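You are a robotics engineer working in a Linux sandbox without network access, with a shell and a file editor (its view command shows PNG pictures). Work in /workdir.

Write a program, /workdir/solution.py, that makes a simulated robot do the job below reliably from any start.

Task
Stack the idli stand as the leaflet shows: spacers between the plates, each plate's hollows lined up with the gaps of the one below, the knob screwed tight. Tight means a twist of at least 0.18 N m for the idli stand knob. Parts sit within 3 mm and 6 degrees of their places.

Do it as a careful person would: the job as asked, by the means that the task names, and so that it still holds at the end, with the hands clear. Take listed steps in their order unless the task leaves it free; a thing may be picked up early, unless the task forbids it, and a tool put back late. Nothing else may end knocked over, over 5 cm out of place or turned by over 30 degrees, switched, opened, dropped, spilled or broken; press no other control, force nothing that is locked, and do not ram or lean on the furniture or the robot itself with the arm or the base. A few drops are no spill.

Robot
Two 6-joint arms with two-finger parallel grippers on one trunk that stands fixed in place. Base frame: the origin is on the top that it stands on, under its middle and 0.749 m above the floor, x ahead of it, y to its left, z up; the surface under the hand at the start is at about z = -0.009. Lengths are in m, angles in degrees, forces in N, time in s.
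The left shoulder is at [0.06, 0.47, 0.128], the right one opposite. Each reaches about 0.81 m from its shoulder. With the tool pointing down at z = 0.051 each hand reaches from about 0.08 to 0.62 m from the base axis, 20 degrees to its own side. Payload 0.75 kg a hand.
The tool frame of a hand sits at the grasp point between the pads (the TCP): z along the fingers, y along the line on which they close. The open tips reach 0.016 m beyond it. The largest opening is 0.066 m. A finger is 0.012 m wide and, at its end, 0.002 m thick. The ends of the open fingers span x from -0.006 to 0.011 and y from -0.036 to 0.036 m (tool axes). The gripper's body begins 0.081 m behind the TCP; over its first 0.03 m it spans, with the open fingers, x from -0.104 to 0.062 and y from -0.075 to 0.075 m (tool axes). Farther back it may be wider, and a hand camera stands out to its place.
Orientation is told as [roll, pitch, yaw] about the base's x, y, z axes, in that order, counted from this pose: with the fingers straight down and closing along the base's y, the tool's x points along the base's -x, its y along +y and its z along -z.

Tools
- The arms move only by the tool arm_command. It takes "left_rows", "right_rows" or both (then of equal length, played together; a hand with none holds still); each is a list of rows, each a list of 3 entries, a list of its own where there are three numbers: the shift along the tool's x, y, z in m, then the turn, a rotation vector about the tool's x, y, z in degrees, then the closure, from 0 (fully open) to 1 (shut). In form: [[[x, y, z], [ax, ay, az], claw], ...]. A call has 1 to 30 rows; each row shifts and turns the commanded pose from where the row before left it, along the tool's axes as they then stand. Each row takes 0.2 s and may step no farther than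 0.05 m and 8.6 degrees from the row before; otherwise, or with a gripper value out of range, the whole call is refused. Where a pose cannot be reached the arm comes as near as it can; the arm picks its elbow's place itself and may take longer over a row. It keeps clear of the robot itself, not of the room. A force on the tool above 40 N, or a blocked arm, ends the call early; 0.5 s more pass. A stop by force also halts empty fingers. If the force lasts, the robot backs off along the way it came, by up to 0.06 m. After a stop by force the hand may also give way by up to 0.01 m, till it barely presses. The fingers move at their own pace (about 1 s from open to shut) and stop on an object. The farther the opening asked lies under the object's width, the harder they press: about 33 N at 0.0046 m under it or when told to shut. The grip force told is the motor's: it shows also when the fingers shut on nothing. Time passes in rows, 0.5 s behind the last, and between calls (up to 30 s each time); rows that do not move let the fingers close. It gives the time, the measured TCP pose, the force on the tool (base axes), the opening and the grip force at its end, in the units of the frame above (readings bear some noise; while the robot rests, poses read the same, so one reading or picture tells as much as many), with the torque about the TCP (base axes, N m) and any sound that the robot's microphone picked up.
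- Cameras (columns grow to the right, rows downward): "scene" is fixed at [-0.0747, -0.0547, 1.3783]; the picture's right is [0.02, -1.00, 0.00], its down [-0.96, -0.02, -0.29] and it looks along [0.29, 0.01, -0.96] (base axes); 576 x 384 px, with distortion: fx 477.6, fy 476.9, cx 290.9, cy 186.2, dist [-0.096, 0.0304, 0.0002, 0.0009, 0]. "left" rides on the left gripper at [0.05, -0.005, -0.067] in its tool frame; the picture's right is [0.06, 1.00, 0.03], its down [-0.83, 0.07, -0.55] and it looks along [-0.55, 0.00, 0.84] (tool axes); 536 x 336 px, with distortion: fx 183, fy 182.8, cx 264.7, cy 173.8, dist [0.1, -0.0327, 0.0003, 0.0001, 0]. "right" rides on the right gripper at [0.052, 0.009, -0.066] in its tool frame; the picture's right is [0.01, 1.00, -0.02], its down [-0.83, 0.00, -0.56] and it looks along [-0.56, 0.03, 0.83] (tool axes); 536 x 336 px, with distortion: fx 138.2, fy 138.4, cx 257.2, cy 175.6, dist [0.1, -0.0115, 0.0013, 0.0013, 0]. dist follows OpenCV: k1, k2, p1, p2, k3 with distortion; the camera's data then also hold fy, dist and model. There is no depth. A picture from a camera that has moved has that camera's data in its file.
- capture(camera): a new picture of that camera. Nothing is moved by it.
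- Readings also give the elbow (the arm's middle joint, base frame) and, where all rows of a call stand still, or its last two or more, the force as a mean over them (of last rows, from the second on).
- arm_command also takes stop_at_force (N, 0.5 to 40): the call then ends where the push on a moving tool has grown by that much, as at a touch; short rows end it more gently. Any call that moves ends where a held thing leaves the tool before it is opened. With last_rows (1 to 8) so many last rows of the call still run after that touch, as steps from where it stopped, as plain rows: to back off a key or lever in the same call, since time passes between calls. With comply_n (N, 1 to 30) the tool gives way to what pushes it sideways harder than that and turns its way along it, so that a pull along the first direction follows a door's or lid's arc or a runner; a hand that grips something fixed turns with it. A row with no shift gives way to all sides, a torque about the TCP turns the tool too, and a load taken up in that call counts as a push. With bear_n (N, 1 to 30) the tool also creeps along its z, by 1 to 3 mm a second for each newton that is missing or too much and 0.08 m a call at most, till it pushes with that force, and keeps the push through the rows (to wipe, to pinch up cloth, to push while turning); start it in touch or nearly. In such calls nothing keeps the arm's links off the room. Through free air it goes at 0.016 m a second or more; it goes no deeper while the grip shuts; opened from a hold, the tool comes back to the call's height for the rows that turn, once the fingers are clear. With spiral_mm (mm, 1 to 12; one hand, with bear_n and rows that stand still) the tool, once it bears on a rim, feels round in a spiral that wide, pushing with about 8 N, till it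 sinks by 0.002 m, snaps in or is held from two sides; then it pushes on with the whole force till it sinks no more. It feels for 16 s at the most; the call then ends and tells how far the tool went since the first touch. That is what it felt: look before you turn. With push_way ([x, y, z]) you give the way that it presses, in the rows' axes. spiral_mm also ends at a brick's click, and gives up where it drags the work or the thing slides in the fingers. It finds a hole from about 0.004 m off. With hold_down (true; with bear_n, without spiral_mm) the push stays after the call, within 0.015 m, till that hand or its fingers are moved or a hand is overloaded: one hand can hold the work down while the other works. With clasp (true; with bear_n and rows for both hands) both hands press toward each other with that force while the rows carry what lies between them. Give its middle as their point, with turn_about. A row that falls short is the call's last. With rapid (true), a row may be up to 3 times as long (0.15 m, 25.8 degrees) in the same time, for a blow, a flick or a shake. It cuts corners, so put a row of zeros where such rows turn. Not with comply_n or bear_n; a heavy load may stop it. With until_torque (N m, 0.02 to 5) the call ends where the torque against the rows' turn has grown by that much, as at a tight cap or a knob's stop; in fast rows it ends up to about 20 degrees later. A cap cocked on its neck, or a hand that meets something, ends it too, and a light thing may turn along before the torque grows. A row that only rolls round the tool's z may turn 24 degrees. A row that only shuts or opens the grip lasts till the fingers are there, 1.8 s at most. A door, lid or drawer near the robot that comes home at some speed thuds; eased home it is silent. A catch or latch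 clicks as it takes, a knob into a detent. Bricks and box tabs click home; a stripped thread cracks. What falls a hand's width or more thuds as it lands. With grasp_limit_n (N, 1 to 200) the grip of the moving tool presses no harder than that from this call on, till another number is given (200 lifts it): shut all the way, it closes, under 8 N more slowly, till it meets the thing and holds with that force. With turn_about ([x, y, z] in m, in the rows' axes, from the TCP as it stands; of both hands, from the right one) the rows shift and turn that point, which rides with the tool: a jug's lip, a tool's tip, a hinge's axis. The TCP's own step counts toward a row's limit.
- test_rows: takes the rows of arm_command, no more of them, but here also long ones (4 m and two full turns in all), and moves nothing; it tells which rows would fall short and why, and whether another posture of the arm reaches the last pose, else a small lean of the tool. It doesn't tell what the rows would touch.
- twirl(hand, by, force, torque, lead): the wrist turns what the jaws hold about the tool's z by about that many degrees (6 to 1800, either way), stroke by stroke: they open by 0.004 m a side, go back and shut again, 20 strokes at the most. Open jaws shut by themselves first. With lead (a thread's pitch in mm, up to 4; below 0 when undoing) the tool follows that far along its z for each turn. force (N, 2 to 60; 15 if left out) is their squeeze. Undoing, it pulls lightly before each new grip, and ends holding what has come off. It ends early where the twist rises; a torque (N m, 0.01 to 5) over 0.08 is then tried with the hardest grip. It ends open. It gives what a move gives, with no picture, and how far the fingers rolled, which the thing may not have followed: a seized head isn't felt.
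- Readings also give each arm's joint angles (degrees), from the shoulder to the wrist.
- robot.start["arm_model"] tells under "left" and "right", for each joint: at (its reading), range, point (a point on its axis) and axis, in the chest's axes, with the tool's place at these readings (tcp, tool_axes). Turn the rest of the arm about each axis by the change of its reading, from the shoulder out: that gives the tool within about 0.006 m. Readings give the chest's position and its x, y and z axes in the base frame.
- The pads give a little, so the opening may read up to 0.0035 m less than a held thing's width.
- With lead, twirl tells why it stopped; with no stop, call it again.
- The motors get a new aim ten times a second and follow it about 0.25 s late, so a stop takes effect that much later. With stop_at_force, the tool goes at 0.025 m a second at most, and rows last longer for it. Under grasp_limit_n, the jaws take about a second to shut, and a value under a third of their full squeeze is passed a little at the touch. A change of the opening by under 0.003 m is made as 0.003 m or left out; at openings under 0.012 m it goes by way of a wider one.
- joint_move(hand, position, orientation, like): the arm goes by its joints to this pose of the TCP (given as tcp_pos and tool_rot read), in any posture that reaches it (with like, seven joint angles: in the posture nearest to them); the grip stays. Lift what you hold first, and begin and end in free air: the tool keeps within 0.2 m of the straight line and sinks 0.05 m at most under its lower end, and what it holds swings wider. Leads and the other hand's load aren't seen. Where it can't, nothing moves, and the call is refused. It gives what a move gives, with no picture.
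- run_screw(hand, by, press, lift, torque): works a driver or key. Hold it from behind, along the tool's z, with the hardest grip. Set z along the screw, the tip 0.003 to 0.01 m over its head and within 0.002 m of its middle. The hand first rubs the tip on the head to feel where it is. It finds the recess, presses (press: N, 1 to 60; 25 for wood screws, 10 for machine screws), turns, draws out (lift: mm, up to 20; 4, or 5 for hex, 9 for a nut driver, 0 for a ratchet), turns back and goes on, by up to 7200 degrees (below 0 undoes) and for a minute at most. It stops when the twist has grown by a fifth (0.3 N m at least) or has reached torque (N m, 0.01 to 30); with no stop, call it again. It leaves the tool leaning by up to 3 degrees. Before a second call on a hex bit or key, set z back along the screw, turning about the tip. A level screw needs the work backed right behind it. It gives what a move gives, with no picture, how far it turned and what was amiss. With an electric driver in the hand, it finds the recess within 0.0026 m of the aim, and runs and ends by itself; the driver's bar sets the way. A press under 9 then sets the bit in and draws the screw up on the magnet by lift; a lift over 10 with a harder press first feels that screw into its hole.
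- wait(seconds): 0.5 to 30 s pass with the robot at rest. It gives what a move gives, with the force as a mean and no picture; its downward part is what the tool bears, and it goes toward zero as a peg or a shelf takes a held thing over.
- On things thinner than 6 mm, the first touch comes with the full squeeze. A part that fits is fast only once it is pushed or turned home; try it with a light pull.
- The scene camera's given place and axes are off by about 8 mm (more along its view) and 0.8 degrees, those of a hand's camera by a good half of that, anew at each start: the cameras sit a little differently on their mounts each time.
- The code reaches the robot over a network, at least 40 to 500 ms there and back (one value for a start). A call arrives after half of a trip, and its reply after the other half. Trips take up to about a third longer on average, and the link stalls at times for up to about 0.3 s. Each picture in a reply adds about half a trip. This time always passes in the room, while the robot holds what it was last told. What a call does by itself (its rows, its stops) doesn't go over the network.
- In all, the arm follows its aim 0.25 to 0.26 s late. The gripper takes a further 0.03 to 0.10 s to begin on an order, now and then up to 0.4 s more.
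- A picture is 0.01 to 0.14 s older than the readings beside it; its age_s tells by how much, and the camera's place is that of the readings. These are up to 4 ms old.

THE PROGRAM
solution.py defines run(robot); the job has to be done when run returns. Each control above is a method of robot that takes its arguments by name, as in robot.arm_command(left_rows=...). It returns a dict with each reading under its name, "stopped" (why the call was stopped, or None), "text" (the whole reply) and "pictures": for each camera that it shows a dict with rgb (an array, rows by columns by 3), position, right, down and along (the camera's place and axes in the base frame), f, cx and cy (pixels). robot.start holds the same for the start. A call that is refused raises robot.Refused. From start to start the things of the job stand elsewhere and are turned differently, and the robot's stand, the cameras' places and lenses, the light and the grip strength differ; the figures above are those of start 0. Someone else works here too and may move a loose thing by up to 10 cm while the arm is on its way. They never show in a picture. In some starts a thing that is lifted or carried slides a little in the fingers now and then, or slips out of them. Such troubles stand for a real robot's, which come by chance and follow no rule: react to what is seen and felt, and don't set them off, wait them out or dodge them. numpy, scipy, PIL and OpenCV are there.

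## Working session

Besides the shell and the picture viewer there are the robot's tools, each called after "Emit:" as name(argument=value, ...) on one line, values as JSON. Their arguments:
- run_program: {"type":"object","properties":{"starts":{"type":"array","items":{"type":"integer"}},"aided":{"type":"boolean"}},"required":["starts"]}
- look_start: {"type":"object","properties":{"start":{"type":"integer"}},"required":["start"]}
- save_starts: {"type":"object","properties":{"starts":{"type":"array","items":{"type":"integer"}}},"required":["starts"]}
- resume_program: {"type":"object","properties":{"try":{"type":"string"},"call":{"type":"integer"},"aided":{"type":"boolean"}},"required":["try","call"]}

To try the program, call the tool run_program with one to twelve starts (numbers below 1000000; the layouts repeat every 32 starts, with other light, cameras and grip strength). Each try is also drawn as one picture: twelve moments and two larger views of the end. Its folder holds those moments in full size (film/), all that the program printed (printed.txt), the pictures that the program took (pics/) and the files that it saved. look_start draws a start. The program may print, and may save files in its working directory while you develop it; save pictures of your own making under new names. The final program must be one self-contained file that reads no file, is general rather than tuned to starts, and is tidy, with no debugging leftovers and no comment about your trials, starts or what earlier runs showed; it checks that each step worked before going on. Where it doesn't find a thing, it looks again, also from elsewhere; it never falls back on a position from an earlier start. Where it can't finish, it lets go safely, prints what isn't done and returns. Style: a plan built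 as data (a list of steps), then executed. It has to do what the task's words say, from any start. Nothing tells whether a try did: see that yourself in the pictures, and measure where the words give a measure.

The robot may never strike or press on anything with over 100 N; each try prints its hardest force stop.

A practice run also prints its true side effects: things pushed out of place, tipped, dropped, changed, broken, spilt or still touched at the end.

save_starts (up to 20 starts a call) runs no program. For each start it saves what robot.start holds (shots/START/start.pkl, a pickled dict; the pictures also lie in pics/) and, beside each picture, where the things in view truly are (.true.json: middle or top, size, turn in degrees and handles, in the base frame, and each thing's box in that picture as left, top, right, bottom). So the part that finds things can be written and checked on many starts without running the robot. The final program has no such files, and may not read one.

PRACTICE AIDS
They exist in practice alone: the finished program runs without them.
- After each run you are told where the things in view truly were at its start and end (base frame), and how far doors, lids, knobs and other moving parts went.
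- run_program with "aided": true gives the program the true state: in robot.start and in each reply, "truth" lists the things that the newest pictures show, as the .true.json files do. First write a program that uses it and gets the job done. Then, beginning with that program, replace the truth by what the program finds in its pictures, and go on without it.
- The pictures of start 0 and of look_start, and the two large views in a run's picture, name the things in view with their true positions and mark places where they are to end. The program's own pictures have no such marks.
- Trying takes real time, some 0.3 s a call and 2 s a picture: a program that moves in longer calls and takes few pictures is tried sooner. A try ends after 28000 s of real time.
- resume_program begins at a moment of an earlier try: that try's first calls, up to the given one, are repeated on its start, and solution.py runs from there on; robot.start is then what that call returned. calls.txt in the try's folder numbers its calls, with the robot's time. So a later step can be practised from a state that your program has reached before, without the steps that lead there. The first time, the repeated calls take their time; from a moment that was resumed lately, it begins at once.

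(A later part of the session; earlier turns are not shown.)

```bash
cd /workdir && sed -n 860,1290p solution.py
```

```text
def box(*sides):
    return np.array(list(itertools.product(*(np.linspace(*side) for side in sides))))


GRIPPER_BODY = np.vstack([box((-0.042, 0.045, 5), (-0.078, 0.078, 9), (-0.083, -0.135, 3)),
                          box((-0.105, -0.06, 3), (-0.025, 0.025, 3), (-0.1, -0.14, 2))])


def read_pose(reply, side):
    roll, pitch, yaw = np.array(reply[side + '_tool_rot']) * DEG
    return Pose(np.array(reply[side + '_tcp_pos'], float), rot_z(yaw) @ rot_y(pitch) @ rot([roll, 0, 0]) @ rot_y(np.pi))


class Arm:
    """Moves one arm, with all poses given as they truly are."""

    def __init__(self, robot, side):
        start, picture = robot.start, robot.start['pictures'][side]
        self.robot, self.side = robot, side
        self.chain = Chain(start['arm_model'][side], np.array(start['chest position']))
        self.aim = read_pose(start, side)
        self.model = Model(self.chain, self.aim.inverse() @ camera_pose(picture))
        self.top_edge = unit(np.array([0, -picture['cy'], picture['f']]))
        self.claw = 0.0
        self.note(start)

    shoulder = property(lambda self: self.model.to_work(self.chain.shoulder))
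    pose = property(lambda self: self.model.tool(self.q))
    wish = property(lambda self: self.model.tool(self.chain.inverse(self.aim)))

    def note(self, reply):
        self.q = self.chain.inverse(read_pose(reply, self.side))
        self.opening = reply[self.side + '_opening']
        self.push, self.twist = reply[self.side + '_wrist_force'][2], reply[self.side + '_ft_torque'][2]

    def look(self):
        return View(self.robot.capture(camera=self.side)['pictures'][self.side], self.model, self.opening)

    def holds(self, kind):
        return self.claw == 1 and abs(self.opening - 2 * kind.neck * self.model.scale) < 0.0045

    def bearing(self, place):
        return np.arctan2(place[1] - self.shoulder[1], place[0] - self.shoulder[0])

    def ease(self, pose):
        return self.chain.ease(self.model.joints(pose))

    def above(self, pose):
        """The pose raised to the height for travel, and drawn in as far as the reach needs."""
        high, outward = Pose(np.r_[pose.p[:2], max(pose.p[2], TRAVEL)], pose.R), rot_z(self.bearing(pose.p))[:, 0]
        drawn_in = (high.shifted(-by * outward) for by in np.arange(0, 0.1, 0.01))
        return next((other for other in drawn_in if self.ease(other) > 5 * DEG), high)

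    def viewpoint(self, point, z, heading, least_lean=0.0):
        """A pose at height z from which `point` shows between the fingertips and the picture's edge."""
        mount, poses = self.model.mount(), []
        for lean in np.arange(least_lean, 55 * DEG, 5 * DEG):
            tool = tool_pose((0, 0), z, heading, lean)
            gaze = tool.R @ ((mount.R @ self.top_edge + unit([PAD_X, 0, TIP] - mount.p)) * [1, 0, 1])
            eye = tool(mount.p)
            poses.append(tool.shifted(point - eye - gaze * (point[2] - eye[2]) / gaze[2]))
        return max(poses, key=lambda pose: min(self.ease(pose), 10 * DEG))

    def balls(self, pose, opening):
        """Middles and radii of balls that enclose the hand and the forearm with a margin."""
        share = np.linspace(0, 1, 5)[:, None, None]
        finger = (share * FINGER_HULL[:-2] + (1 - share) * FINGER_HULL[2:]).reshape(-1, 3)
        fingers = np.vstack(both_fingers(finger, opening))
        camera = self.model.mount().p + box((0, 0, 1), (0, 0, 1), (0, -0.03, 3))
        elbow, wrist, _ = self.chain.links(self.model.joints(pose))
        limb = self.model.stand(self.model.x)(np.linspace(elbow.p, wrist.p, 8))
        groups = [(pose(fingers), 0.002 + 0.05 * (TIP - fingers[:, 2])), (pose(GRIPPER_BODY), 0.008),
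                  (pose(camera), 0.018), (pose(box((0, 0, 1), (0, 0, 1), (-0.14, -0.17, 2))), 0.045), (limb, 0.045)]
        return np.vstack([p for p, _ in groups]), np.concatenate([np.broadcast_to(r, len(p)) for p, r in groups])

    def rows(self, aims):
        steps = [last.inverse() @ aim for last, aim in zip([self.aim] + aims, aims)]
        return {self.side + '_rows': [[step.p.tolist(), (rotvec(step.R) / DEG).tolist(), self.claw] for step in steps]}

    def reaches(self, pose):
        """Whether the robot agrees that the hand gets there, with some room toward its own shoulder."""
        beyond = pose.shifted(-0.007 * (UP + rot_z(self.bearing(pose.p))[:, 0]))
        path = self.line(self.above(self.wish), self.above(pose), 0.1)[-28:] + [beyond]
        reply = self.robot.test_rows(**self.rows([self.chain.forward(self.model.joints(other)) for other in path]))
        return 'fall short' not in reply['text']

    def send(self, aims):
        for first in range(0, len(aims), 30):
            reply = self.robot.arm_command(**self.rows(aims[first:first + 30]))
            self.aim = aims[first:first + 30][-1]
            self.note(reply)
            if reply['stopped'] or 'out of reach' in reply['text']:
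                self.aim = read_pose(reply, self.side)
                raise Trouble(reply['stopped'] or 'the %s hand cannot get there' % self.side)

    def settle(self):
        """Have the robot aim where the hand is, whatever has become of earlier rows."""
        reply = self.robot.wait(seconds=0.5)
        place, turn, joints = (reply[self.side + name] for name in ('_tcp_pos', '_tool_rot', '_joint angles'))
        reply = self.robot.joint_move(hand=self.side, position=place, orientation=turn, like=joints)
        self.aim = read_pose(reply, self.side)
        self.note(reply)

    def open(self, width):
        self.claw = float(np.clip(1 - width / FULL_OPENING, 0, 1))
        self.send([self.aim])

    def line(self, a, b, step):
        """Poses from a to b on which the wrist moves straight and the hand turns the way that its joints allow."""
        back = np.array([0, 0, -self.chain.hand])
        turn = rotvec(a.R.T @ b.R)
        if np.linalg.norm(turn) > 20 * DEG:
            midway = self.model.tool((self.model.joints(a) + self.model.joints(b)) / 2)
            if np.trace(midway.R.T @ a.R @ rot(turn / 2)) < 1:
                turn -= 2 * np.pi * unit(turn)
        n = int(max(np.linalg.norm(b.p - a.p) / step, np.linalg.norm(turn) / (8.1 * DEG))) + 1
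        frames = [Pose(a(back) + s * (b(back) - a(back)), a.R @ rot(s * turn)) for s in np.arange(1, n + 1) / n]
        return [Pose(frame(-back), frame.R) for frame in frames]

    def go(self, *poses, step=0.025, press=0.0):
        """Go through the poses; `press` (N) winds up shoulder and elbow so that the hand pushes straight down."""
        path = [self.wish]
        for pose in poses:
            q = self.model.joints(pose)
            levers = [gap(self.chain.forward(q).p, joint) for joint in (self.chain.shoulder, self.chain.links(q)[0].p)]
            q[1:3] += press * np.array(levers) / JOINT_STIFFNESS
            path += self.line(path[-1], self.model.tool(q) if press else pose, step)
        self.send([self.chain.forward(self.model.joints(pose)) for pose in path[1:]])

    def travel(self, pose):
        self.go(self.above(self.wish), self.above(pose), pose)

    def feed(self, stations, point, tolerance, tries=4):
        """Go from station to station, aiming off by as much as the soft joints trail."""
        lead, miss = self.wish(point) - self.pose(point), np.zeros(3)
        for k, station in enumerate(stations + stations[-1:] * tries):
            if k >= len(stations) and (np.linalg.norm(miss / tolerance) < 1 or self.push > TOUCH):
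                break
            lead = np.clip(lead + miss * [1, 1, 0.5], -0.012, 0.012)
            self.go(station.shifted(lead), step=0.006)
            miss = station(point) - self.pose(point)

    def lower(self, pose, point, step, force=TOUCH):
        """Go straight down to the pose, or till the hand pushes with this force; gives the height that is left."""
        while True:
            lead, left = self.wish(point) - self.pose(point), self.pose(point)[2] - pose(point)[2]
            if left < 0.0005 or self.push > force or lead[2] < -0.02:
                return left
            aside = np.clip(lead, -0.005, 0.005) if self.push < 0.7 * TOUCH else self.wish(point) - pose(point)
            self.go(pose.shifted(np.r_[aside[:2], lead[2] + left - np.clip(left, 0.001, step)]), step=0.006)


# ---------------------------------------------------------------- the job

# Places on the table that a hand looks at: distance from its shoulder (m), and degrees toward the other arm.
SURVEY = ((0.28, 5), (0.17, 35), (0.39, 30), (0.29, 60), (0.46, 48), (0.42, 68), (0.58, 55), (0.62, 72))
# Close looks at plates: which plate (0 is the nearest), the hand's height (m), its heading and lean (degrees).
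CLOSE_LOOKS = ((1, 0.13, 0, 20), (0, 0.15, 45, 0), (0, 0.09, -30, 0), (0, 0.08, 30, 25))
# The way down to a part: heights to pass before a look, how widely the part is sought, how unsure its place is (m).
APPROACH = (((0.033,), 0.024, [0.01, 0.01, 0.0015]), ((0.022, 0.014, 0.008), 0.006, [0.001, 0.001, 0.001]))
# Where a part is tried on the rod: along and across the hand's heading (m).
THREADING_TRIES = ((0, 0), (0.003, 0), (-0.003, 0), (0, 0.003), (0, -0.003))
WORKING_REACH = 0.62  # an arm works on the rod only within this distance (m) of its shoulder
# How the hand may lean against the axis of a part that has fallen (degrees); a plate allows only the first five.
FALLEN_LEANS = (30, 15, 0, -15, -30, 60, -55, 75, 90, 145, -145, 120, -90, -120)
ATTEMPTS = 6  # of each step
SWEEP, STROKES = 132, 16  # how far the wrist turns to either side in a stroke (degrees), and how often at most


@dataclass(eq=False)
class Grasp:
    """A way for an arm to take a part, and the heading at which it then brings it to the rod."""
    score: float
    arm: Arm
    part: Part
    heading: float
    lean: float
    rod_heading: float = None

    def pose(self, height=0.0):
        top = self.part.top.shifted(height * UP)
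        return top @ upright((0, 0), 0, self.heading - top.yaw) @ self.part.kind.hold(self.lean).inverse()


def best(grasps):
    """The grasp with the highest score among those that the robot can reach; None if there is none."""
    ranked = sorted(grasps, key=lambda grasp: -grasp.score)
    return next((grasp for grasp in ranked if grasp.arm.reaches(grasp.pose())), None)


class Screw:
    """How far the knob has been turned (degrees), and the twists (N m) read on the way."""

    def __init__(self):
        self.turned, self.readings, self.twists = 0, [], np.zeros(1)

    @property
    def step(self):
        """How far it may be turned before the twist is read again."""
        return 6 if self.twists.max() > 0.1 else 12 if self.turned > 1500 else 24

    @property
    def tight(self):
        """Fingers with a weak grip ride over the lobes, so a lesser twist counts if it is read many times."""
        return self.twists[-2:].mean() > TWIST or (self.twists > 0.8 * TWIST).sum() >= 6

    def note(self, reading):
        """Most readings are taken while the knob runs free: they tell the wrist's own friction."""
        self.turned += self.step
        self.readings.append(reading)
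        self.twists = np.array(self.readings) - np.median(self.readings)

    def doubt(self):
        """Keep only the readings of free running, so that the knob has to prove tight anew."""
        self.readings = [reading for reading, twist in zip(self.readings, self.twists) if twist < 0.1]
        self.twists = np.zeros(1)


class Bench:
    """What is known of the work, and what can be done to it.

    Places are in the work frame: on the board under the foot's middle, with the board's axes.
    """

    def __init__(self, robot):
        self.arms = [Arm(robot, 'left'), Arm(robot, 'right')]
        self.loose, self.stacked, self.sighted = [], [], []
        self.held = None  # a Part with its top in the tool's axes
        self.carried = None  # the Grasp of a part that has left the table and has no new place yet
        self.lost_over_rod = False
        self.wanted_yaws = {}  # by place in the stack
        self.rod, self.edges = np.zeros(2), None
        self.surveys = 0
        self.screw = Screw()

    scale = property(lambda self: self.arm.model.scale)
    plate_level = property(lambda self: self.level(2 * self.stacked.count(PLATE) - 1))
    nearest = property(lambda self: min(self.arms, key=lambda arm: gap(arm.shoulder, self.rod)))

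    def level(self, count=None):
        """Height of the stack's top, or of the top of its first `count` parts."""
        return (SEAT_H + sum(kind.height for kind in self.stacked[:count])) * self.scale

    def lying(self, kind):
        return [part for part in self.loose if part.kind is kind]

    def missing(self, kind):
        return kind.count - self.stacked.count(kind) - len(self.lying(kind))

    def park(self, arm):
        pose = arm.model.to_work @ tool_pose(arm.chain.shoulder + [0.24, 0, 0], TRAVEL + 0.02, 0, 0)
        if gap(arm.wish.p, pose.p) > 0.05:
            arm.travel(pose)

    def use(self, arm):
        """Make this the working arm, with the other one out of its way."""
        for other in self.arms:
            if other is not arm:
                self.park(other)
        self.arm = arm

    # ---- room for the hand

    def without(self, part):
        """The bench as it will be once this part is taken up."""
        bench = copy.copy(self)
        bench.loose = [other for other in self.loose if other is not part]
        return bench

    def obstacles(self, but=None):
        """Upright cylinders (x, y, radius, top) round the trunk, the stand and all loose parts but one."""
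        trunk = self.arm.model.to_work.p[:2]
        wide = (PLATE_R, self.plate_level) if self.stacked else (FOOT_R + 0.014, SEAT_H)
        cylinders = [(*trunk, 0.03, 1.0), (*trunk, 0.06, 0.06), (*self.rod, wide[0] * self.scale + 0.003, wide[1]),
                     (*self.rod, HUB_R, ROD_H * self.scale)]
        for part in self.loose:
            if part is not but:
                (x, y, z), kind, slope = part.middle, part.kind, np.sin(part.top.tilt)
                cylinders += [(x, y, kind.neck * self.scale + 0.004 * slope, z + kind.height / 2),
                              (x, y, kind.radius * self.scale, z + 0.003 + kind.radius * slope)]
        cylinders = np.array(cylinders)
        for cylinder in cylinders:  # the fingertips may go down to what that part lies on
            if but and gap(cylinder, but.middle) < cylinder[2] and cylinder[3] < but.middle[2] + 0.01:
                cylinder[3] = min(cylinder[3], but.middle[2] - 0.012)
        return cylinders

    def room(self, arm, pose, opening, but=None):
        """What is left, on the way down to a pose, between the arm and the things about or the leaflet behind them."""
        way = [pose] + arm.line(pose, arm.above(pose), 0.1)
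        middles, radii = map(np.concatenate, zip(*(arm.balls(other, opening) for other in way)))
        cylinders = self.obstacles(but)
        beside = np.linalg.norm(middles[:, None, :2] - cylinders[:, :2], axis=2) - cylinders[:, 2]
        apart = np.maximum(beside, middles[:, 2:] - cylinders[:, 3]).min(1)
        return (np.minimum(apart, self.edges[1] + 0.02 + 0.4 * middles[:, 2] - middles[:, 0]) - radii).min()

    def comfort(self, arm, pose):
        """How well the arm can work at this pose; None where it cannot."""
        across = pose.R[:, 1]
        askew = wrap(np.arctan2(-across[0], across[1]) - arm.bearing(pose.p))
        if abs(askew) > 122 * DEG or abs(across[2]) > 0.45 or pose.tilt < 137 * DEG:
            return None
        way = [pose.shifted(z * UP) for z in (-0.01, 0.045)] + arm.line(pose, arm.above(pose), 0.06)
        ease = min(arm.ease(other) for other in way)
        stretch = max(gap(pose.p, arm.shoulder) - 0.5, 0)
        return min(ease / (15 * DEG), 1) - 0.5 * askew ** 2 - 10 * stretch - 3 * abs(across[2]) if ease > 0 else None

    def grasps(self, arm, part, lean=LEAN):
        """Grasps of a part from all sides on which the arm has reach and room."""
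        for askew in np.arange(-176, 180, 8) * DEG:
            grasp = Grasp(0, arm, part, arm.bearing(part.top.p) + askew, lean)
            comfort = self.comfort(arm, grasp.pose())
            if comfort is not None:
                room = self.room(arm, grasp.pose(), part.kind.opening, part)
                if room > 0:
                    yield replace(grasp, score=comfort + min(room / 0.008, 1))

    def rod_comfort(self, arm, kind, askew):
        """How well the arm can lead a part down the rod; None where it cannot."""
        heading = arm.bearing(self.rod) + askew
        high = kind.grasp(np.r_[self.rod, ROD_H * self.scale + 0.03 + kind.height], heading)
        if arm.ease(high) < 8 * DEG or gap(arm.shoulder, self.rod) > WORKING_REACH:
            return None
        return self.comfort(arm, kind.grasp(np.r_[self.rod, self.level() + kind.height], heading))

    def ways(self, part, yaw):
        """Grasps by which the part can be brought onto the rod, with this yaw if one is given."""
        for grasp in (grasp for arm in self.arms for grasp in self.grasps(arm, part)):
            bearing = grasp.arm.bearing(self.rod)
            if yaw is None:
                turns = [0, -20 * DEG, 20 * DEG]
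            else:
                turns = [wrap(grasp.heading + yaw - part.top.yaw - bearing, np.pi / 2)]
            for askew in turns:
                comfort = self.rod_comfort(grasp.arm, part.kind, askew)
                if comfort is not None:
                    yield replace(grasp, score=grasp.score + 2 * comfort, rod_heading=bearing + askew)

    def free_places(self, kind, arm, margin=0.025):
        """Parts of this kind as they could lie on the board; first those with this margin that suit the arm."""
        cylinders, (near, far) = self.obstacles(), self.edges
        places = box((near + 0.02 + kind.radius / 4, far - 0.03 - kind.radius / 2, 11), (-0.3, 0.3, 41), (0, 0, 1))
        beside = np.linalg.norm(places[:, None, :2] - cylinders[:, :2], axis=2) - cylinders[:, 2]
        free = beside.min(1) - kind.radius * self.scale
        remote = np.linalg.norm(places[:, :2] - (2 * self.rod + arm.shoulder[:2]) / 3, axis=1)
        reach = np.linalg.norm(places[:, :2] - arm.shoulder[:2], axis=1)
        order = np.argsort(remote - 2 * np.minimum(free, margin) - 2 * np.minimum(reach, 0.24))
        return [Part(kind, upright(places[k], kind.height * self.scale)) for k in order if free[k] > 0.008]

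    def place_for(self, grasp):
        """A way to lay down what this grasp takes, as upright as the hand's own lean allows."""
        bench, lean = self.without(grasp.part), np.clip(grasp.lean, -30 * DEG, 40 * DEG)
        places = bench.free_places(grasp.part.kind, grasp.arm, 0.025 if lean == grasp.lean else 0.14)
        lays = filter(None, (list(bench.grasps(grasp.arm, place, lean)) for place in places[::2]))
        return best(itertools.chain(*itertools.islice(lays, 12)))

    def choose(self, kind, yaw):
        """The best way for a part of this kind. Far parts go first, as the growing stack will be in their way."""
        parts = sorted(self.lying(kind), key=lambda part: -gap(part.top.p, self.nearest.shoulder))
        ways = [way for way in (best(self.ways(part, yaw)) for part in parts) if way]
        return max(ways, key=lambda way: min(way.score, 1.2), default=None)

    def relay(self, kind, yaw):
        """Grasps to take a part that no arm can bring to the rod, and to lay it where the nearer arm can."""
        for part in sorted(self.lying(kind), key=lambda part: gap(part.top.p, self.rod)):
            arms = sorted(self.arms, key=lambda arm: gap(arm.shoulder, part.top.p))
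            for arm, lean in itertools.product(arms, (LEAN, 0)):
                take, bench, lays = best(self.grasps(arm, part, lean)), self.without(part), []
                if take is None:
                    continue
                by_place = (list(bench.grasps(arm, place, lean)) for place in bench.free_places(kind, self.nearest))
                for grasps in itertools.islice(filter(None, by_place), 6):
                    for lay in grasps[::2]:
                        laid = Part(kind, lay.part.top @ upright((0, 0), 0, part.top.yaw + lay.heading - take.heading))
                        lays += [replace(lay, score=lay.score + way.score) for way in bench.ways(laid, yaw)]
                lay = best(lays)
                if lay:
                    return take, lay
        raise Trouble('no %s is found that a hand can take' % kind.name)

    # ---- looking

    def survey(self):
        """Pictures of the table from the working hand, each time from somewhat other places."""
        arm, views = self.arm, []
        inward, swerve = -np.sign(arm.chain.shoulder[1]), (0, 0, 25, -25, -40, 40, 10)[self.surveys % 7] * DEG
        self.surveys += 1
        arm.claw = 0.0
        for reach, angle in SURVEY:
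            point = arm.model.to_work(arm.chain.shoulder + reach * rot_z(inward * angle * DEG)[:, 0]) * [1, 1, 0]
            pose = arm.viewpoint(point, TRAVEL, arm.bearing(point) + swerve)
            if arm.ease(pose) > 0:
                arm.travel(pose)
                views.append(arm.look())
        return views

    def look_round(self, point, height):
        """Pictures of a place from three sides, from as little over `height` as there is room for."""
        self.use(min(self.arms, key=lambda arm: gap(arm.shoulder, point)))
        arm, views = self.arm, []
        arm.claw = 0.0
        for aside, lean in ((-0.35, 0), (0, 25 * DEG), (0.35, 0)):
            poses = (arm.viewpoint(point + aside * (z - point[2] + 0.07) * rot_z(heading)[:, 1], z, heading, lean)
                     for z in np.arange(height, TRAVEL + 0.02, 0.02)
                     for heading in arm.bearing(point) + np.array([0, 30, -30, 60, -60, 90, -90]) * DEG)
            roomy = (pose for pose in poses
                     if self.comfort(arm, pose) is not None and self.room(arm, pose, FULL_OPENING) > 0.01)
            for pose in itertools.islice(filter(arm.reaches, roomy), 1):
                arm.travel(pose)
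                views.append(arm.look())
        return views

    def spot_parts(self, views):
        """Note the parts that these views show beside the stand."""
        bottom = SEAT_H + SHEET_H if self.stacked else 0
        for view, (x, y, radius, top) in itertools.product(views, self.obstacles()[2:4]):
            view.hide(np.vstack([ring(12, radius, bottom), ring(12, radius, top)]) + [x, y, 0])
        self.sighted += find_parts(views)

    def list_parts(self, doubted=None):
        """Take the surest of the sighted parts for the loose ones; those of the doubted kind after a close look."""
        self.loose = []
        for score, part in sorted(self.sighted, key=lambda sighted: -sighted[0]):
            x, y, _ = place = part.middle
            by_board = self.edges[0] - 0.2 < x < self.edges[1] + 0.03 and abs(y) < 0.49
            free = gap(place, self.rod) > FOOT_R and all(gap(place, arm.shoulder) > 0.14 for arm in self.arms)
            distinct = all(gap(place, other.middle) > 0.8 * max(part.kind.radius, other.kind.radius) + 0.009
                           for other in self.loose)
            if by_board and free and distinct and self.missing(part.kind):
                if self.examine(part) if part.kind is doubted else score > 0.33:
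                    self.loose.append(part)
```

```bash
cd /workdir && sed -n 1290,1680p solution.py
```

```text
                    self.loose.append(part)

    def examine(self, part, floor=0.0):
        """See from close by whether a small part is there, and how it lies at this height or a little under it."""
        ground = np.r_[part.middle[:2], floor]
        views = self.look_round(ground, floor + 0.06)
        if len(views) < 2:
            return False
        places = ground + box((-0.016, 0.016, 23), (-0.016, 0.016, 23), (-0.012, 0, 5))
        score, part.top = find_fallen(views, part.kind, places)
        if not part.fallen and part.top.p[2] > part.kind.height - 0.005:
            part.top.p[2] = part.kind.height * self.scale
        return score > 0.35

    def search_plates(self, kind):
        """Look for a small part that has fallen onto a plate."""
        hubs = [np.r_[self.rod, self.plate_level]] * bool(self.stacked) + [part.top.p for part in self.lying(PLATE)]
        for hub in hubs:
            views, matches = self.look_round(hub, hub[2] + 0.08), [(0.3, None)]
            for sector in ring(8, 0.05, RIM_H - PLATE_H - 0.002) if len(views) > 1 else ():
                places = sector + box((-0.026, 0.026, 36), (-0.026, 0.026, 36), (0, 0, 1))
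                out = np.linalg.norm(places[:, :2], axis=1)
                matches.append(find_fallen(views, kind, hub + places[(out > HUB_R + kind.radius) & (out < PLATE_R)]))
            part = Part(kind, max(matches, key=lambda match: match[0])[1])
            if part.top and self.examine(part, hub[2] + RIM_H - PLATE_H + 0.003):
                return self.loose.append(part)

    def take_stock(self, kind):
        """Find the loose parts anew; those of this kind however they may have fallen."""
        self.sighted = []
        for arm in sorted(self.arms, key=lambda arm: arm is not self.arm):
            self.use(arm)
            views = self.survey()
            if kind is PLATE:
                self.sighted += find_leaning_plates(views, self.rod)
            self.spot_parts(views)
        self.list_parts(None if kind is PLATE else kind)
        if kind is not PLATE and self.missing(kind):
            self.search_plates(kind)

    def calibrate(self, side):
        """Learn one arm's errors, and find the foot, the board and the parts with its camera."""
        self.use(next(arm for arm in self.arms if arm.side == side))
        arm, model = self.arm, self.arm.model
        model.forget()
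        self.park(arm)
        arm.open(0.025)
        narrow, views = arm.look(), self.survey()
        model.set_mount(*fit_mount([narrow] + views[1:4], model.told_mount))
        for view in views:
            model.learn(view, 0.05)
        plates = [track['place'] * [1, 1, 0] for track in model.tracks]
        plates.sort(key=lambda place: gap(place, arm.shoulder))
        if len(plates) < 2:
            raise Trouble('the %s hand sees fewer than two plates' % side)
        for k, (which, z, heading, lean) in enumerate(CLOSE_LOOKS):
            heading = arm.bearing(plates[which]) - np.sign(arm.chain.shoulder[1]) * heading * DEG
            (arm.travel if k < 2 else arm.go)(arm.viewpoint(plates[which] + SHEET_H * UP, z, heading, lean * DEG))
            model.learn(arm.look(), 0.012)
        model.tracks.clear()
        for view in views:
            view.place()
        yaw, edges = find_board(views)
        feet = [place for _, place in find_discs(views, lambda view: view.shine, FOOT_R * model.scale, FOOT_EDGE_H)
                if all(gap(place, plate) > PLATE_R for plate in plates)
                and edges[0] < place @ rot_z(yaw)[:, 0] < edges[1]]
        if not feet:
            raise Trouble('the %s hand does not see the foot on the board' % side)
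        model.to_work = upright(feet[0], 0, yaw).inverse()
        self.rod = np.zeros(2)
        if gap(arm.shoulder, self.rod) < WORKING_REACH:
            self.sight_rod(arm.bearing(self.rod), 0.018)
            model.to_work, self.rod = model.to_work.shifted(-np.r_[self.rod, 0]), np.zeros(2)
        self.edges = edges + model.to_work.p[0]
        for view in views:
            view.place()
        self.spot_parts(views)
        self.list_parts()

    def sight_rod(self, heading, half):
        """Measure the rod, within `half` of its last place, in the posture in which a part is to be put on it."""
        arm, top, views = self.arm, ROD_H * self.scale, []
        arm.claw = 0.0
        heights = np.linspace(max(self.level() + 0.002, top - 0.045), top - 0.003, 24)
        for sideways in (-0.04, 0, 0.04):
            pose = SPACER.grasp(np.r_[self.rod, top + 0.032] + sideways * rot_z(heading)[:, 1], heading)
            (arm.go if views else arm.travel)(pose)
            views.append(arm.look())
        rod, clearness = find_rod(views, self.rod, heights, half)
        if clearness > 0.25:
            self.rod = rod
        elif not self.stacked:
            raise Trouble('the rod does not show where the stand was seen')

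    def sight_top_plate(self):
        """The pose of the uppermost plate on the stand, which has to lie at its height."""
        if gap(self.arm.shoulder, self.rod) > WORKING_REACH:
            self.use(self.nearest)
        arm = self.arm
        arm.claw = 0.0
        guess = upright(self.rod, self.plate_level)
        for swerve in (0, 30 * DEG, -30 * DEG):
            arm.travel(arm.viewpoint(guess.p, TRAVEL - 0.01, arm.bearing(self.rod) + swerve))
            top = fit_part(arm.look(), [RIM], guess, [0.005, 0.005, 0.005, 0.01, 0.01, 0.05])
            if top is not None and abs(top.p[2] - guess.p[2]) < 0.006:
                self.rod = top.p[:2]
                return top
        raise Trouble('the top plate does not show at its place on the stand')

    def sight_held(self):
        """Measure anew how the held part sits in the fingers."""
        arm, kind, view = self.arm, self.held.kind, self.arm.look()
        half = 0.001 if kind is KNOB else 0.008
        top = kind.locate(view, view.tool @ self.held.top, half, [0.002] * 3 + [0.025, 0.025, 0.05])
        if top is None or not arm.holds(kind) or top.tilt > 8 * DEG:
            raise Trouble('the %s does not sit right in the fingers' % kind.name)
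        self.held.top = view.tool.inverse() @ top

    # ---- handling

    def close_on(self, part):
        hold = self.arm.pose.inverse() @ part.top
        self.arm.open(0)
        if not self.arm.holds(part.kind):
            raise Trouble('the fingers did not close on the %s' % part.kind.name)
        self.held = Part(part.kind, Pose(hold.p * [1, 0, 1], hold.R))

    def rise(self):
        """Lift the hand straight up, over the rod's top."""
        arm = self.arm
        clear = Pose(arm.pose.p + max(ROD_H * self.scale + 0.045 - arm.pose.p[2], 0) * UP, arm.wish.R)
        if gap(clear.p, self.rod) < FOOT_R:
            arm.go(clear, step=0.015)
        else:
            arm.go(arm.above(clear))
            arm.settle()

    def release(self):
        self.held = self.carried = None
        self.arm.open(max(self.arm.opening, 0.021) + 0.016 * (self.arm.claw == 1))
        self.rise()

    def pick(self, grasp):
        """Go down on a part, measuring it on the way, and lift it clear of the stacked plates."""
        arm, part, kind = grasp.arm, grasp.part, grasp.part.kind
        point = kind.hold(grasp.lean).p
        self.use(arm)
        arm.claw = 1 - kind.opening / FULL_OPENING
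        arm.travel(grasp.pose(0.045))
        for heights, half, spread in APPROACH:
            arm.feed([grasp.pose(height) for height in heights], point, [0.002, 0.002, 0.006])
            if kind is PLATE or part.top.tilt < 45 * DEG:
                top = kind.locate(arm.look(), part.top, half, spread + [0.006, 0.006, 0.006 if part.fallen else 0.05])
                if top is None or gap(top.p, part.top.p) > 0.7 * half or abs(wrap(top.yaw - part.top.yaw)) > 8 * DEG:
                    raise Trouble('the %s does not lie as it was seen' % kind.name)
                part.top = top
        arm.lower(grasp.pose(), point, 0.0025)
        self.close_on(part)
        self.loose.remove(part)
        self.carried = grasp
        overlap = 2 * PLATE_R * self.scale - gap(part.top.p, self.rod)
        crowding = max(overlap + 0.02, 0) if kind is PLATE and self.stacked else 0
        away, lift = crowding * unit(np.r_[part.top.p[:2] - self.rod, 0]), 0.04 * np.sin(part.top.tilt)
        arm.go(grasp.pose(0.012), *(grasp.pose(height + lift).shifted(share * away)
                                    for height, share in ((0.018, 0.3), (0.024, 1), (0.045, 1))), step=0.01)
        self.rise()

    def grip_on_rod(self, kind, level, yaw=0.0):
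        """Close the fingers on the part of the stack that has its top at this level."""
        arm, part = self.arm, Part(kind, upright(self.rod, level, yaw))
        grasp, point = Grasp(0, arm, part, arm.bearing(self.rod), LEAN), kind.hold().p
        arm.claw = 1 - kind.opening / FULL_OPENING
        arm.travel(grasp.pose(ROD_H * self.scale + 0.035 - level))
        arm.lower(grasp.pose(0.01), point, 0.012)
        arm.lower(grasp.pose(0.001), point, 0.0025)
        self.close_on(part)

    def feel_for_lost_part(self, kind):
        """A part that has left the fingers over the rod may have slid down it."""
        self.use(self.nearest)
        self.sight_rod(self.arm.bearing(self.rod), 0.004)
        self.lost_over_rod = False
        try:
            self.grip_on_rod(kind, self.level() + kind.height * self.scale)
            self.stacked.append(kind)
        except Trouble as trouble:
            print('feel along the rod: %s' % trouble)
        self.release()

    def put_down(self, grasp):
        arm, kind, hold = self.arm, self.held.kind, self.held.top
        arm.travel(grasp.pose(0.045))
        arm.lower(grasp.pose(-0.002), kind.hold(grasp.lean).p, 0.004)
        top = arm.pose @ hold
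        self.release()
        self.loose.append(Part(kind, upright(top.p, kind.height * self.scale, top.yaw)))

    def set_upright(self, part):
        """Take a part as it has fallen, and lay it on a free place of the board."""
        for lean in FALLEN_LEANS[:5] if part.kind is PLATE else FALLEN_LEANS:
            take = best(grasp for arm in self.arms for grasp in self.grasps(arm, part, lean * DEG))
            lay = take and self.place_for(take)
            if lay:
                self.pick(take)
                return self.put_down(lay)
        raise Trouble('no hand can take the fallen %s' % part.kind.name)

    def gather(self, kind):
        """Find the parts of this kind again, and set up those that have fallen; the uppermost first."""
        for looked_before in [False] + [True] * 6:
            self.take_stock(kind)
            fallen = [part for part in self.loose if part.fallen]
            self.lost_over_rod &= self.missing(kind) > 0
            if fallen:
                self.set_upright(max(fallen, key=lambda part: part.middle[2]))
            elif self.lost_over_rod:
                self.feel_for_lost_part(kind)
            elif looked_before or not self.missing(kind):
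                return
        raise Trouble('a fallen %s does not stay upright' % kind.name)

    def on_rod(self, underside, heading, yaw, offset=(0, 0)):
        """The tool's pose, at about this heading, that has the held part on the rod's axis."""
        kind, hold = self.held.kind, self.held.top
        turn = (kind.grasp(np.zeros(3), heading) @ hold).yaw
        turn += 0 if yaw is None else wrap(yaw - turn, np.pi / 2)
        axis = self.rod + rot_z(heading)[:2, :2] @ offset
        return upright(axis, underside + kind.height * self.scale, turn) @ hold.inverse()

    def thread(self, heading, yaw):
        """Bring the held part onto the rod and lead it down to its seat."""
        arm, kind, top = self.arm, self.held.kind, ROD_H * self.scale
        seat = top - KNOB_LEAD_IN if kind is KNOB else self.level()
        arm.travel(self.on_rod(top + 0.025, heading, yaw))
        for offset in THREADING_TRIES:
            self.sight_held()
            at, point = partial(self.on_rod, heading=heading, yaw=yaw, offset=offset), self.held.top.p
            arm.feed([at(top + height) for height in (0.015, 0.011, 0.008, 0.006, 0.004)], point, [0.001, 0.001, 0.004])
            if arm.lower(at(max(seat, top - 0.012)), point, 0.002, 2 * TOUCH) < 0.0035:
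                break
            arm.go(at(top + 0.028), step=0.008)
        else:
            raise Trouble('the %s does not go onto the rod' % kind.name)
        if arm.lower(at(seat + LET_GO), point, 0.012, 2 * TOUCH) > 0.009:
            raise Trouble('the %s did not get down to its seat' % kind.name)

    def make_safe(self):
        """Empty the working hand and take it out of the way; where the loose parts lie is no longer sure."""
        arm, grasp = self.arm, self.carried
        if grasp and arm.holds(grasp.part.kind):
            self.rise()
            lay = self.place_for(grasp)
            if lay is None:
                raise Trouble('there is no place to lay the %s down' % grasp.part.kind.name)
            self.put_down(lay)
        else:
            self.lost_over_rod |= bool(grasp) and gap(arm.pose.p, self.rod) < 0.03
            self.release()
        self.park(arm)
        arm.settle()
        self.loose = []

    # ---- the steps of the plan

    def add(self, kind, place):
        """Put a part on the stand, as the one at this place from the bottom."""
        if self.missing(kind):
            self.gather(kind)
        if len(self.stacked) > place:
            return
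        square = self.stacked.count(PLATE) * np.pi / 4 + DRAG
        astray = wrap(self.line_up() + np.pi / 4 - square, np.pi / 2) if self.stacked else 0
        yaw = self.wanted_yaws[place] = square + astray - np.clip(astray, -DEG, DEG) if kind is PLATE else None
        grasp = self.choose(kind, yaw)
        if grasp is None:
            take, lay = self.relay(kind, yaw)
            self.pick(take)
            self.put_down(lay)
            self.use(self.nearest)
            grasp = self.choose(kind, yaw)
        if grasp is None:
            raise Trouble('no arm can bring a %s to the rod' % kind.name)
        self.use(grasp.arm)
        self.sight_rod(grasp.rod_heading, 0.0012 + 0.02 * (ROD_H * self.scale - self.level()))
        self.pick(grasp)
        self.thread(grasp.rod_heading, yaw)
        self.stacked.append(kind)
        self.release()

    def line_up(self):
        """See that the top plate has its hollows over the gaps of the one below, and turn it if not; gives its yaw."""
        wanted = self.wanted_yaws[2 * self.stacked.count(PLATE) - 2]
        for tolerance in (2.5, 2.5, 3, 4):
            yaw = self.sight_top_plate().yaw
            if abs(wrap(wanted - yaw, np.pi / 2)) < tolerance * DEG:
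                return yaw
            self.grip_on_rod(PLATE, self.plate_level, yaw)
            heading, underside = self.arm.bearing(self.rod), self.plate_level - PLATE_H * self.scale + LET_GO
            turns = yaw + np.linspace(0, np.clip(wrap(wanted - yaw, np.pi / 2), -40 * DEG, 40 * DEG), 6)
            stations = [self.on_rod(underside + 0.005, heading, turn) for turn in turns]
            self.arm.feed(stations, self.held.top.p, [0.002, 0.002, 0.004])
            self.arm.lower(self.on_rod(underside, heading, turns[-1]), self.held.top.p, 0.002)
            self.release()
        raise Trouble('the plate does not stay lined up')

    def tighten(self):
        """Screw the knob down stroke by stroke, pressing on it so that the stand does not spin."""
        self.use(self.nearest)
        self.sight_top_plate()
        arm, screw, middle = self.arm, self.screw, self.arm.bearing(self.rod)
        knob = Part(KNOB, upright(self.rod - np.clip(self.rod, -0.001, 0.001), self.level()))
        highest = (ROD_H + KNOB_H) * self.scale - KNOB_LEAD_IN
        leans = np.arange(9) * DEG  # a far knob is within easy reach only for a hand that leans a little
        lean = max(leans, key=lambda lean: min(arm.ease(tool_pose(self.rod, highest, middle, lean)), 7 * DEG))

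        def over(turn):
            top = max(highest - PITCH * screw.turned / 360, self.level())
            return tool_pose(knob.top.p, top - KNOB.depth, middle, lean) @ upright((0, 0), -PAD_Z, turn * DEG)

        arm.travel(over(0).shifted(0.01 * UP))
        arm.lower(over(0).shifted(0.002 * UP), KNOB.hold(0).p, 0.004)
        turn, lead = 0, arm.wish.p - arm.pose.p + 0.003 * UP
        screw.doubt()
        for _ in range(STROKES):
            arm.open(KNOB.opening)
            arm.go(*(over(angle).shifted(lead) for angle in np.linspace(turn, -SWEEP, 4)))
            turn, miss = -SWEEP, over(0).p - arm.pose.p
            self.close_on(knob)
            arm.go(over(turn).shifted(lead), step=0.008, press=PRESS)
            while turn < SWEEP and not screw.tight:
                turn += screw.step
                arm.go(over(turn).shifted(lead), press=PRESS)
                screw.note(arm.twist)
            lead = lead + 0.5 * np.r_[(over(0).p - arm.pose.p)[:2], miss[2]]
            arm.go(over(turn).shifted(lead), step=0.008)
            if screw.tight:
                break
        self.release()
        if not screw.tight:
            raise Trouble('the knob does not get tight')
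        self.inspect()

    def inspect(self):
        """See that the top plate is still in its place and that the knob sits down on it."""
        self.sight_top_plate()
        arm, seat = self.arm, upright(self.rod, self.level())
        arm.travel(KNOB.grasp(seat.p + 0.035 * UP, arm.bearing(self.rod)))
        top = fit_part(arm.look(), KNOB.outlines, seat, [0.0007, 0.0007, 0.006] + [0.005] * 3)
        if top is None or top.p[2] > seat.p[2] + 0.003:
            raise Trouble('the knob does not show screwed down on the top plate')


def make_plan():
    """The steps of the job: what each is called, the method that does it, and its arguments."""
    plan = [('calibrate the %s arm' % side, Bench.calibrate, [side]) for side in ('left', 'right')]
    for place, kind in enumerate([PLATE, SPACER, PLATE, SPACER, PLATE, SPACER, PLATE]):
        name = '%s %d' % (kind.name, place // 2 + 1)
        plan.append(('stack ' + name, Bench.add, [kind, place]))
        if kind is PLATE:
            plan.append(('line up ' + name, Bench.line_up, []))
    return plan + [('put the knob on', Bench.add, [KNOB, 7]), ('tighten the knob', Bench.tighten, [])]


def attempt(robot, name, action, *arguments):
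    try:
        action(*arguments)
    except (Trouble, robot.Refused) as trouble:
        print('%s: %s' % (name, trouble))
        return False
    return True


def run(robot):
    bench, plan, failures = Bench(robot), make_plan(), 0
    while plan and failures < ATTEMPTS:
        name, action, arguments = plan[0]
        if attempt(robot, name, action, bench, *arguments):
            plan, failures = plan[1:], 0
        elif any(attempt(robot, 'let go', bench.make_safe) for _ in range(3)):
            failures += 1
        else:
            break
    attempt(robot, 'clear the hand', bench.park, bench.arm)
    if plan:
        print('Not done: ' + ', '.join(name for name, _, _ in plan))
    else:
        print('The stand is stacked and its knob is tight.')
```

Emit:
run_program(starts=[218,219,220,221,222,223], aided=false)

```text
start 218: the program ran to its end; ended at 1190 s after 849 calls; force stops 0; side effects: none; picture: runs/042_start218/film.png
truly, at the start (base frame, m): idli plate middle [0.348, 0.2, 0.023], turned 142.0 degrees; steel spacer middle [0.29, 0.102, 0.018], turned 23.0 degrees; idli plate middle [0.395, -0.243, 0.023], turned -101.0 degrees; steel spacer middle [0.273, 0.028, 0.018], turned 39.0 degrees; idli plate middle [0.418, 0.043, 0.023], turned 124.0 degrees; steel spacer middle [0.252, -0.18, 0.018], turned -85.0 degrees; idli plate middle [0.284, -0.375, 0.023], turned -14.0 degrees; idli stand knob middle [0.207, -0.246, 0.024], turned -165.0 degrees; idli stand foot middle [0.317, -0.091, 0.1], turned -97.0 degrees; blue work board middle [0.355, -0.096, 0.009], turned -97.0 degrees; idli stand leaflet middle [0.628, -0.127, 0.135], turned -97.0 degrees
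truly, at the end (base frame, m): idli plate middle [0.316, -0.093, 0.164], turned 124.0 degrees; steel spacer middle [0.317, -0.092, 0.071], turned -13.0 degrees; idli plate middle [0.316, -0.092, 0.089], turned -53.0 degrees; idli plate middle [0.317, -0.092, 0.052], turned 83.0 degrees; idli plate middle [0.316, -0.092, 0.127], turned -9.0 degrees; idli stand knob middle [0.316, -0.092, 0.188], turned 60.0 degrees; green checked napkin middle [0.177, -0.683, 0.018], its own corners [[0.283, -0.721, 0.0], [0.274, -0.619, 0.0], [0.088, -0.664, 0.0], [0.181, -0.8, 0.003]], 29% lying open; steel liner middle [0.593, -0.471, 0.032], turned -97.0 degrees; red chapati box middle [0.534, -0.725, 0.03], turned -97.0 degrees
stack spacer 2: stopped in row 1 (right hand): the held thing left the tool; the commanded pose is now the measured one
stack spacer 2: stopped in row 6 (right hand): the held thing left the tool; the commanded pose is now the measured one
The stand is stacked and its knob is tight.

start 219: the program ran to its end; ended at 795 s after 643 calls; force stops 0; side effects: none; picture: runs/042_start219/film.png
truly, at the start (base frame, m): idli plate middle [0.247, 0.201, 0.019], turned -134.0 degrees; steel spacer middle [0.221, 0.075, 0.014], turned 134.0 degrees; idli plate middle [0.417, -0.268, 0.019], turned 78.0 degrees; steel spacer middle [0.231, 0.004, 0.014], turned -3.0 degrees; idli plate middle [0.385, 0.048, 0.019], turned -38.0 degrees; steel spacer middle [0.223, -0.231, 0.014], turned 64.0 degrees; idli plate middle [0.288, -0.397, 0.019], turned -80.0 degrees; idli stand knob middle [0.241, -0.3, 0.02], turned -1.0 degrees; idli stand foot middle [0.294, -0.108, 0.096], turned -85.0 degrees; blue work board middle [0.333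, -0.105, 0.005], turned -85.0 degrees; idli stand leaflet middle [0.605, -0.082, 0.119], turned -85.0 degrees; steel liner middle [0.641, -0.425, 0.029], turned -85.0 degrees; green checked napkin middle [0.275, -0.716, 0.014], its own corners [[0.386, -0.731, -0.004], [0.357, -0.634, -0.004], [0.184, -0.714, -0.004], [0.302, -0.829, -0.001]], 29% lying open
truly, at the end (base frame, m): idli plate middle [0.293, -0.111, 0.16], turned -130.0 degrees; steel spacer middle [0.292, -0.11, 0.067], turned 116.0 degrees; idli plate middle [0.293, -0.111, 0.085], turned 141.0 degrees; steel spacer middle [0.293, -0.111, 0.104], turned 55.0 degrees; idli plate middle [0.293, -0.111, 0.048], turned 6.0 degrees; steel spacer middle [0.293, -0.111, 0.141], turned 99.0 degrees; idli plate middle [0.293, -0.111, 0.123], turned -84.0 degrees; idli stand knob middle [0.293, -0.11, 0.185], turned 10.0 degrees; green checked napkin middle [0.275, -0.716, 0.014], its own corners [[0.386, -0.731, -0.004], [0.357, -0.634, -0.004], [0.184, -0.714, -0.004], [0.302, -0.829, -0.001]], 29% lying open; idli stand foot middle [0.293, -0.11, 0.096], turned -86.0 degrees; steel liner middle [0.641, -0.425, 0.029], turned -85.0 degrees
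The stand is stacked and its knob is tight.

start 220: the program ran to its end; ended at 936 s after 799 calls; force stops 0; side effects: none; picture: runs/042_start220/film.png
truly, at the start (base frame, m): idli plate middle [0.27, 0.147, 0.018], turned 46.0 degrees; steel spacer middle [0.224, 0.029, 0.012], turned 153.0 degrees; idli plate middle [0.411, -0.297, 0.018], turned 163.0 degrees; steel spacer middle [0.228, -0.055, 0.012], turned -129.0 degrees; idli plate middle [0.387, 0.014, 0.018], turned -75.0 degrees; steel spacer middle [0.225, -0.278, 0.012], turned -44.0 degrees; idli plate middle [0.316, -0.467, 0.018], turned -2.0 degrees; idli stand knob middle [0.254, -0.331, 0.018], turned 141.0 degrees; idli stand foot middle [0.3, -0.158, 0.097], turned -86.0 degrees; blue work board middle [0.34, -0.155, 0.003], turned -86.0 degrees; steel liner middle [0.643, -0.48, 0.027], turned -86.0 degrees; green checked napkin middle [0.273, -0.765, 0.011], its own corners [[0.384, -0.783, -0.006], [0.357, -0.684, -0.006], [0.182, -0.762, -0.006], [0.299, -0.879, -0.003]], 29% lying open; idli stand leaflet middle [0.614, -0.136, 0.129], turned -86.0 degrees
truly, at the end (base frame, m): idli plate middle [0.298, -0.159, 0.047], turned 4.0 degrees; steel spacer middle [0.298, -0.158, 0.066], turned 86.0 degrees; idli plate middle [0.298, -0.159, 0.124], turned -176.0 degrees; steel spacer middle [0.298, -0.159, 0.105], turned -80.0 degrees; idli plate middle [0.299, -0.159, 0.086], turned -41.0 degrees; steel spacer middle [0.298, -0.158, 0.143], turned -11.0 degrees; idli plate middle [0.299, -0.159, 0.162], turned 48.0 degrees; idli stand knob middle [0.299, -0.158, 0.188], turned 122.0 degrees; idli stand foot middle [0.299, -0.158, 0.097], turned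 -88.0 degrees; green checked napkin middle [0.273, -0.765, 0.011], its own corners [[0.384, -0.783, -0.006], [0.357, -0.684, -0.006], [0.182, -0.762, -0.006], [0.299, -0.879, -0.003]], 29% lying open; blue work board middle [0.34, -0.155, 0.003], turned -86.0 degrees; steel liner middle [0.643, -0.48, 0.027], turned -86.0 degrees
stack spacer 1: stopped in row 1 (right hand): the held thing left the tool; the commanded pose is now the measured one
The stand is stacked and its knob is tight.

start 221: the program ran to its end; ended at 833 s after 625 calls; force stops 0; side effects: none; picture: runs/042_start221/film.png
truly, at the start (base frame, m): idli plate middle [0.281, 0.128, 0.016], turned 48.0 degrees; steel spacer middle [0.25, -0.014, 0.011], turned 12.0 degrees; idli plate middle [0.413, -0.324, 0.016], turned 146.0 degrees; steel spacer middle [0.245, -0.057, 0.011], turned 162.0 degrees; idli plate middle [0.379, -0.027, 0.016], turned -143.0 degrees; steel spacer middle [0.252, -0.315, 0.011], turned 101.0 degrees; idli plate middle [0.286, -0.503, 0.016], turned 83.0 degrees; idli stand knob middle [0.255, -0.379, 0.017], turned -177.0 degrees; idli stand foot middle [0.313, -0.189, 0.095], turned -88.0 degrees; blue work board middle [0.352, -0.188, 0.001], turned -88.0 degrees; idli stand leaflet middle [0.627, -0.18, 0.128], turned -88.0 degrees
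truly, at the end (base frame, m): idli plate middle [0.311, -0.19, 0.045], turned 2.0 degrees; steel spacer middle [0.31, -0.189, 0.064], turned -46.0 degrees; idli plate middle [0.311, -0.19, 0.122], turned 91.0 degrees; steel spacer middle [0.31, -0.19, 0.103], turned -153.0 degrees; idli plate middle [0.31, -0.189, 0.083], turned -134.0 degrees; steel spacer middle [0.31, -0.19, 0.141], turned 62.0 degrees; idli plate middle [0.31, -0.19, 0.16], turned 136.0 degrees; idli stand knob middle [0.311, -0.189, 0.185], turned 132.0 degrees; idli stand foot middle [0.311, -0.189, 0.095], turned -90.0 degrees; blue work board middle [0.352, -0.188, 0.001], turned -88.0 degrees; green checked napkin middle [0.259, -0.794, 0.01], its own corners [[0.369, -0.816, -0.007], [0.346, -0.717, -0.007], [0.168, -0.787, -0.007], [0.28, -0.909, -0.005]], 29% lying open; steel liner middle [0.641, -0.525, 0.025], turned -88.0 degrees
The stand is stacked and its knob is tight.

start 222: the program ran to its end; ended at 854 s after 694 calls; force stops 0; side effects: none; picture: runs/042_start222/film.png
truly, at the start (base frame, m): idli plate middle [0.271, 0.252, 0.022], turned 40.0 degrees; steel spacer middle [0.233, 0.106, 0.017], turned 53.0 degrees; idli plate middle [0.422, -0.173, 0.022], turned 172.0 degrees; steel spacer middle [0.233, 0.055, 0.017], turned 126.0 degrees; idli plate middle [0.376, 0.096, 0.022], turned -34.0 degrees; steel spacer middle [0.26, -0.149, 0.017], turned 91.0 degrees; idli plate middle [0.292, -0.341, 0.022], turned 69.0 degrees; idli stand knob middle [0.262, -0.2, 0.023], turned 119.0 degrees; idli stand foot middle [0.308, -0.051, 0.098], turned -85.0 degrees; blue work board middle [0.346, -0.048, 0.008], turned -85.0 degrees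; idli stand leaflet middle [0.623, -0.016, 0.133], turned -86.0 degrees
truly, at the end (base frame, m): idli plate middle [0.309, -0.053, 0.05], turned 4.0 degrees; idli plate middle [0.309, -0.053, 0.123], turned -177.0 degrees; steel spacer middle [0.309, -0.053, 0.105], turned 101.0 degrees; idli plate middle [0.309, -0.053, 0.087], turned -41.0 degrees; idli plate middle [0.309, -0.053, 0.16], turned 137.0 degrees; idli stand knob middle [0.309, -0.053, 0.184], turned 33.0 degrees; green checked napkin middle [0.291, -0.659, 0.018], its own corners [[0.402, -0.674, 0.0], [0.373, -0.577, 0.0], [0.2, -0.658, 0.0], [0.319, -0.773, 0.003]], 29% lying open
The stand is stacked and its knob is tight.

start 223: the program ran to its end; ended at 1008 s after 789 calls; force stops 0; side effects: none; picture: runs/042_start223/film.png
truly, at the start (base frame, m): idli plate middle [0.176, 0.277, 0.019], turned 139.0 degrees; steel spacer middle [0.174, 0.123, 0.014], turned -39.0 degrees; idli plate middle [0.365, -0.186, 0.019], turned -170.0 degrees; steel spacer middle [0.179, 0.06, 0.014], turned 11.0 degrees; idli plate middle [0.341, 0.159, 0.019], turned 0.0 degrees; steel spacer middle [0.212, -0.144, 0.014], turned 3.0 degrees; idli plate middle [0.239, -0.316, 0.019], turned 97.0 degrees; idli stand knob middle [0.218, -0.202, 0.02], turned 168.0 degrees; idli stand foot middle [0.249, -0.023, 0.098], turned -84.0 degrees; blue work board middle [0.288, -0.018, 0.004], turned -84.0 degrees; idli stand leaflet middle [0.561, 0.011, 0.124], turned -84.0 degrees; steel liner middle [0.603, -0.331, 0.026], turned -84.0 degrees
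truly, at the end (base frame, m): idli plate middle [0.248, -0.021, 0.049], turned 96.0 degrees; idli plate middle [0.247, -0.022, 0.125], turned -175.0 degrees; idli plate middle [0.247, -0.022, 0.087], turned -40.0 degrees; steel spacer middle [0.247, -0.022, 0.144], turned -33.0 degrees; idli plate middle [0.247, -0.022, 0.163], turned 140.0 degrees; idli stand knob middle [0.247, -0.022, 0.188], turned 143.0 degrees; green checked napkin middle [0.245, -0.631, 0.013], its own corners [[0.356, -0.644, -0.004], [0.325, -0.547, -0.004], [0.153, -0.631, -0.004], [0.274, -0.743, -0.002]], 29% lying open; red chapati box middle [0.601, -0.593, 0.024], turned -84.0 degrees; steel liner middle [0.603, -0.331, 0.026], turned -84.0 degrees
stack spacer 1: stopped in row 1 (left hand): the held thing left the tool; the commanded pose is now the measured one
stack plate 4: stopped in row 7 (right hand): the held thing left the tool; the commanded pose is now the measured one
The stand is stacked and its knob is tight.
```

```bash
cd /workdir && cmp solution.py runs/042_start223/solution.py && echo same && ls runs | tail -3
```

```text
same
042_start221
042_start222
042_start223
```

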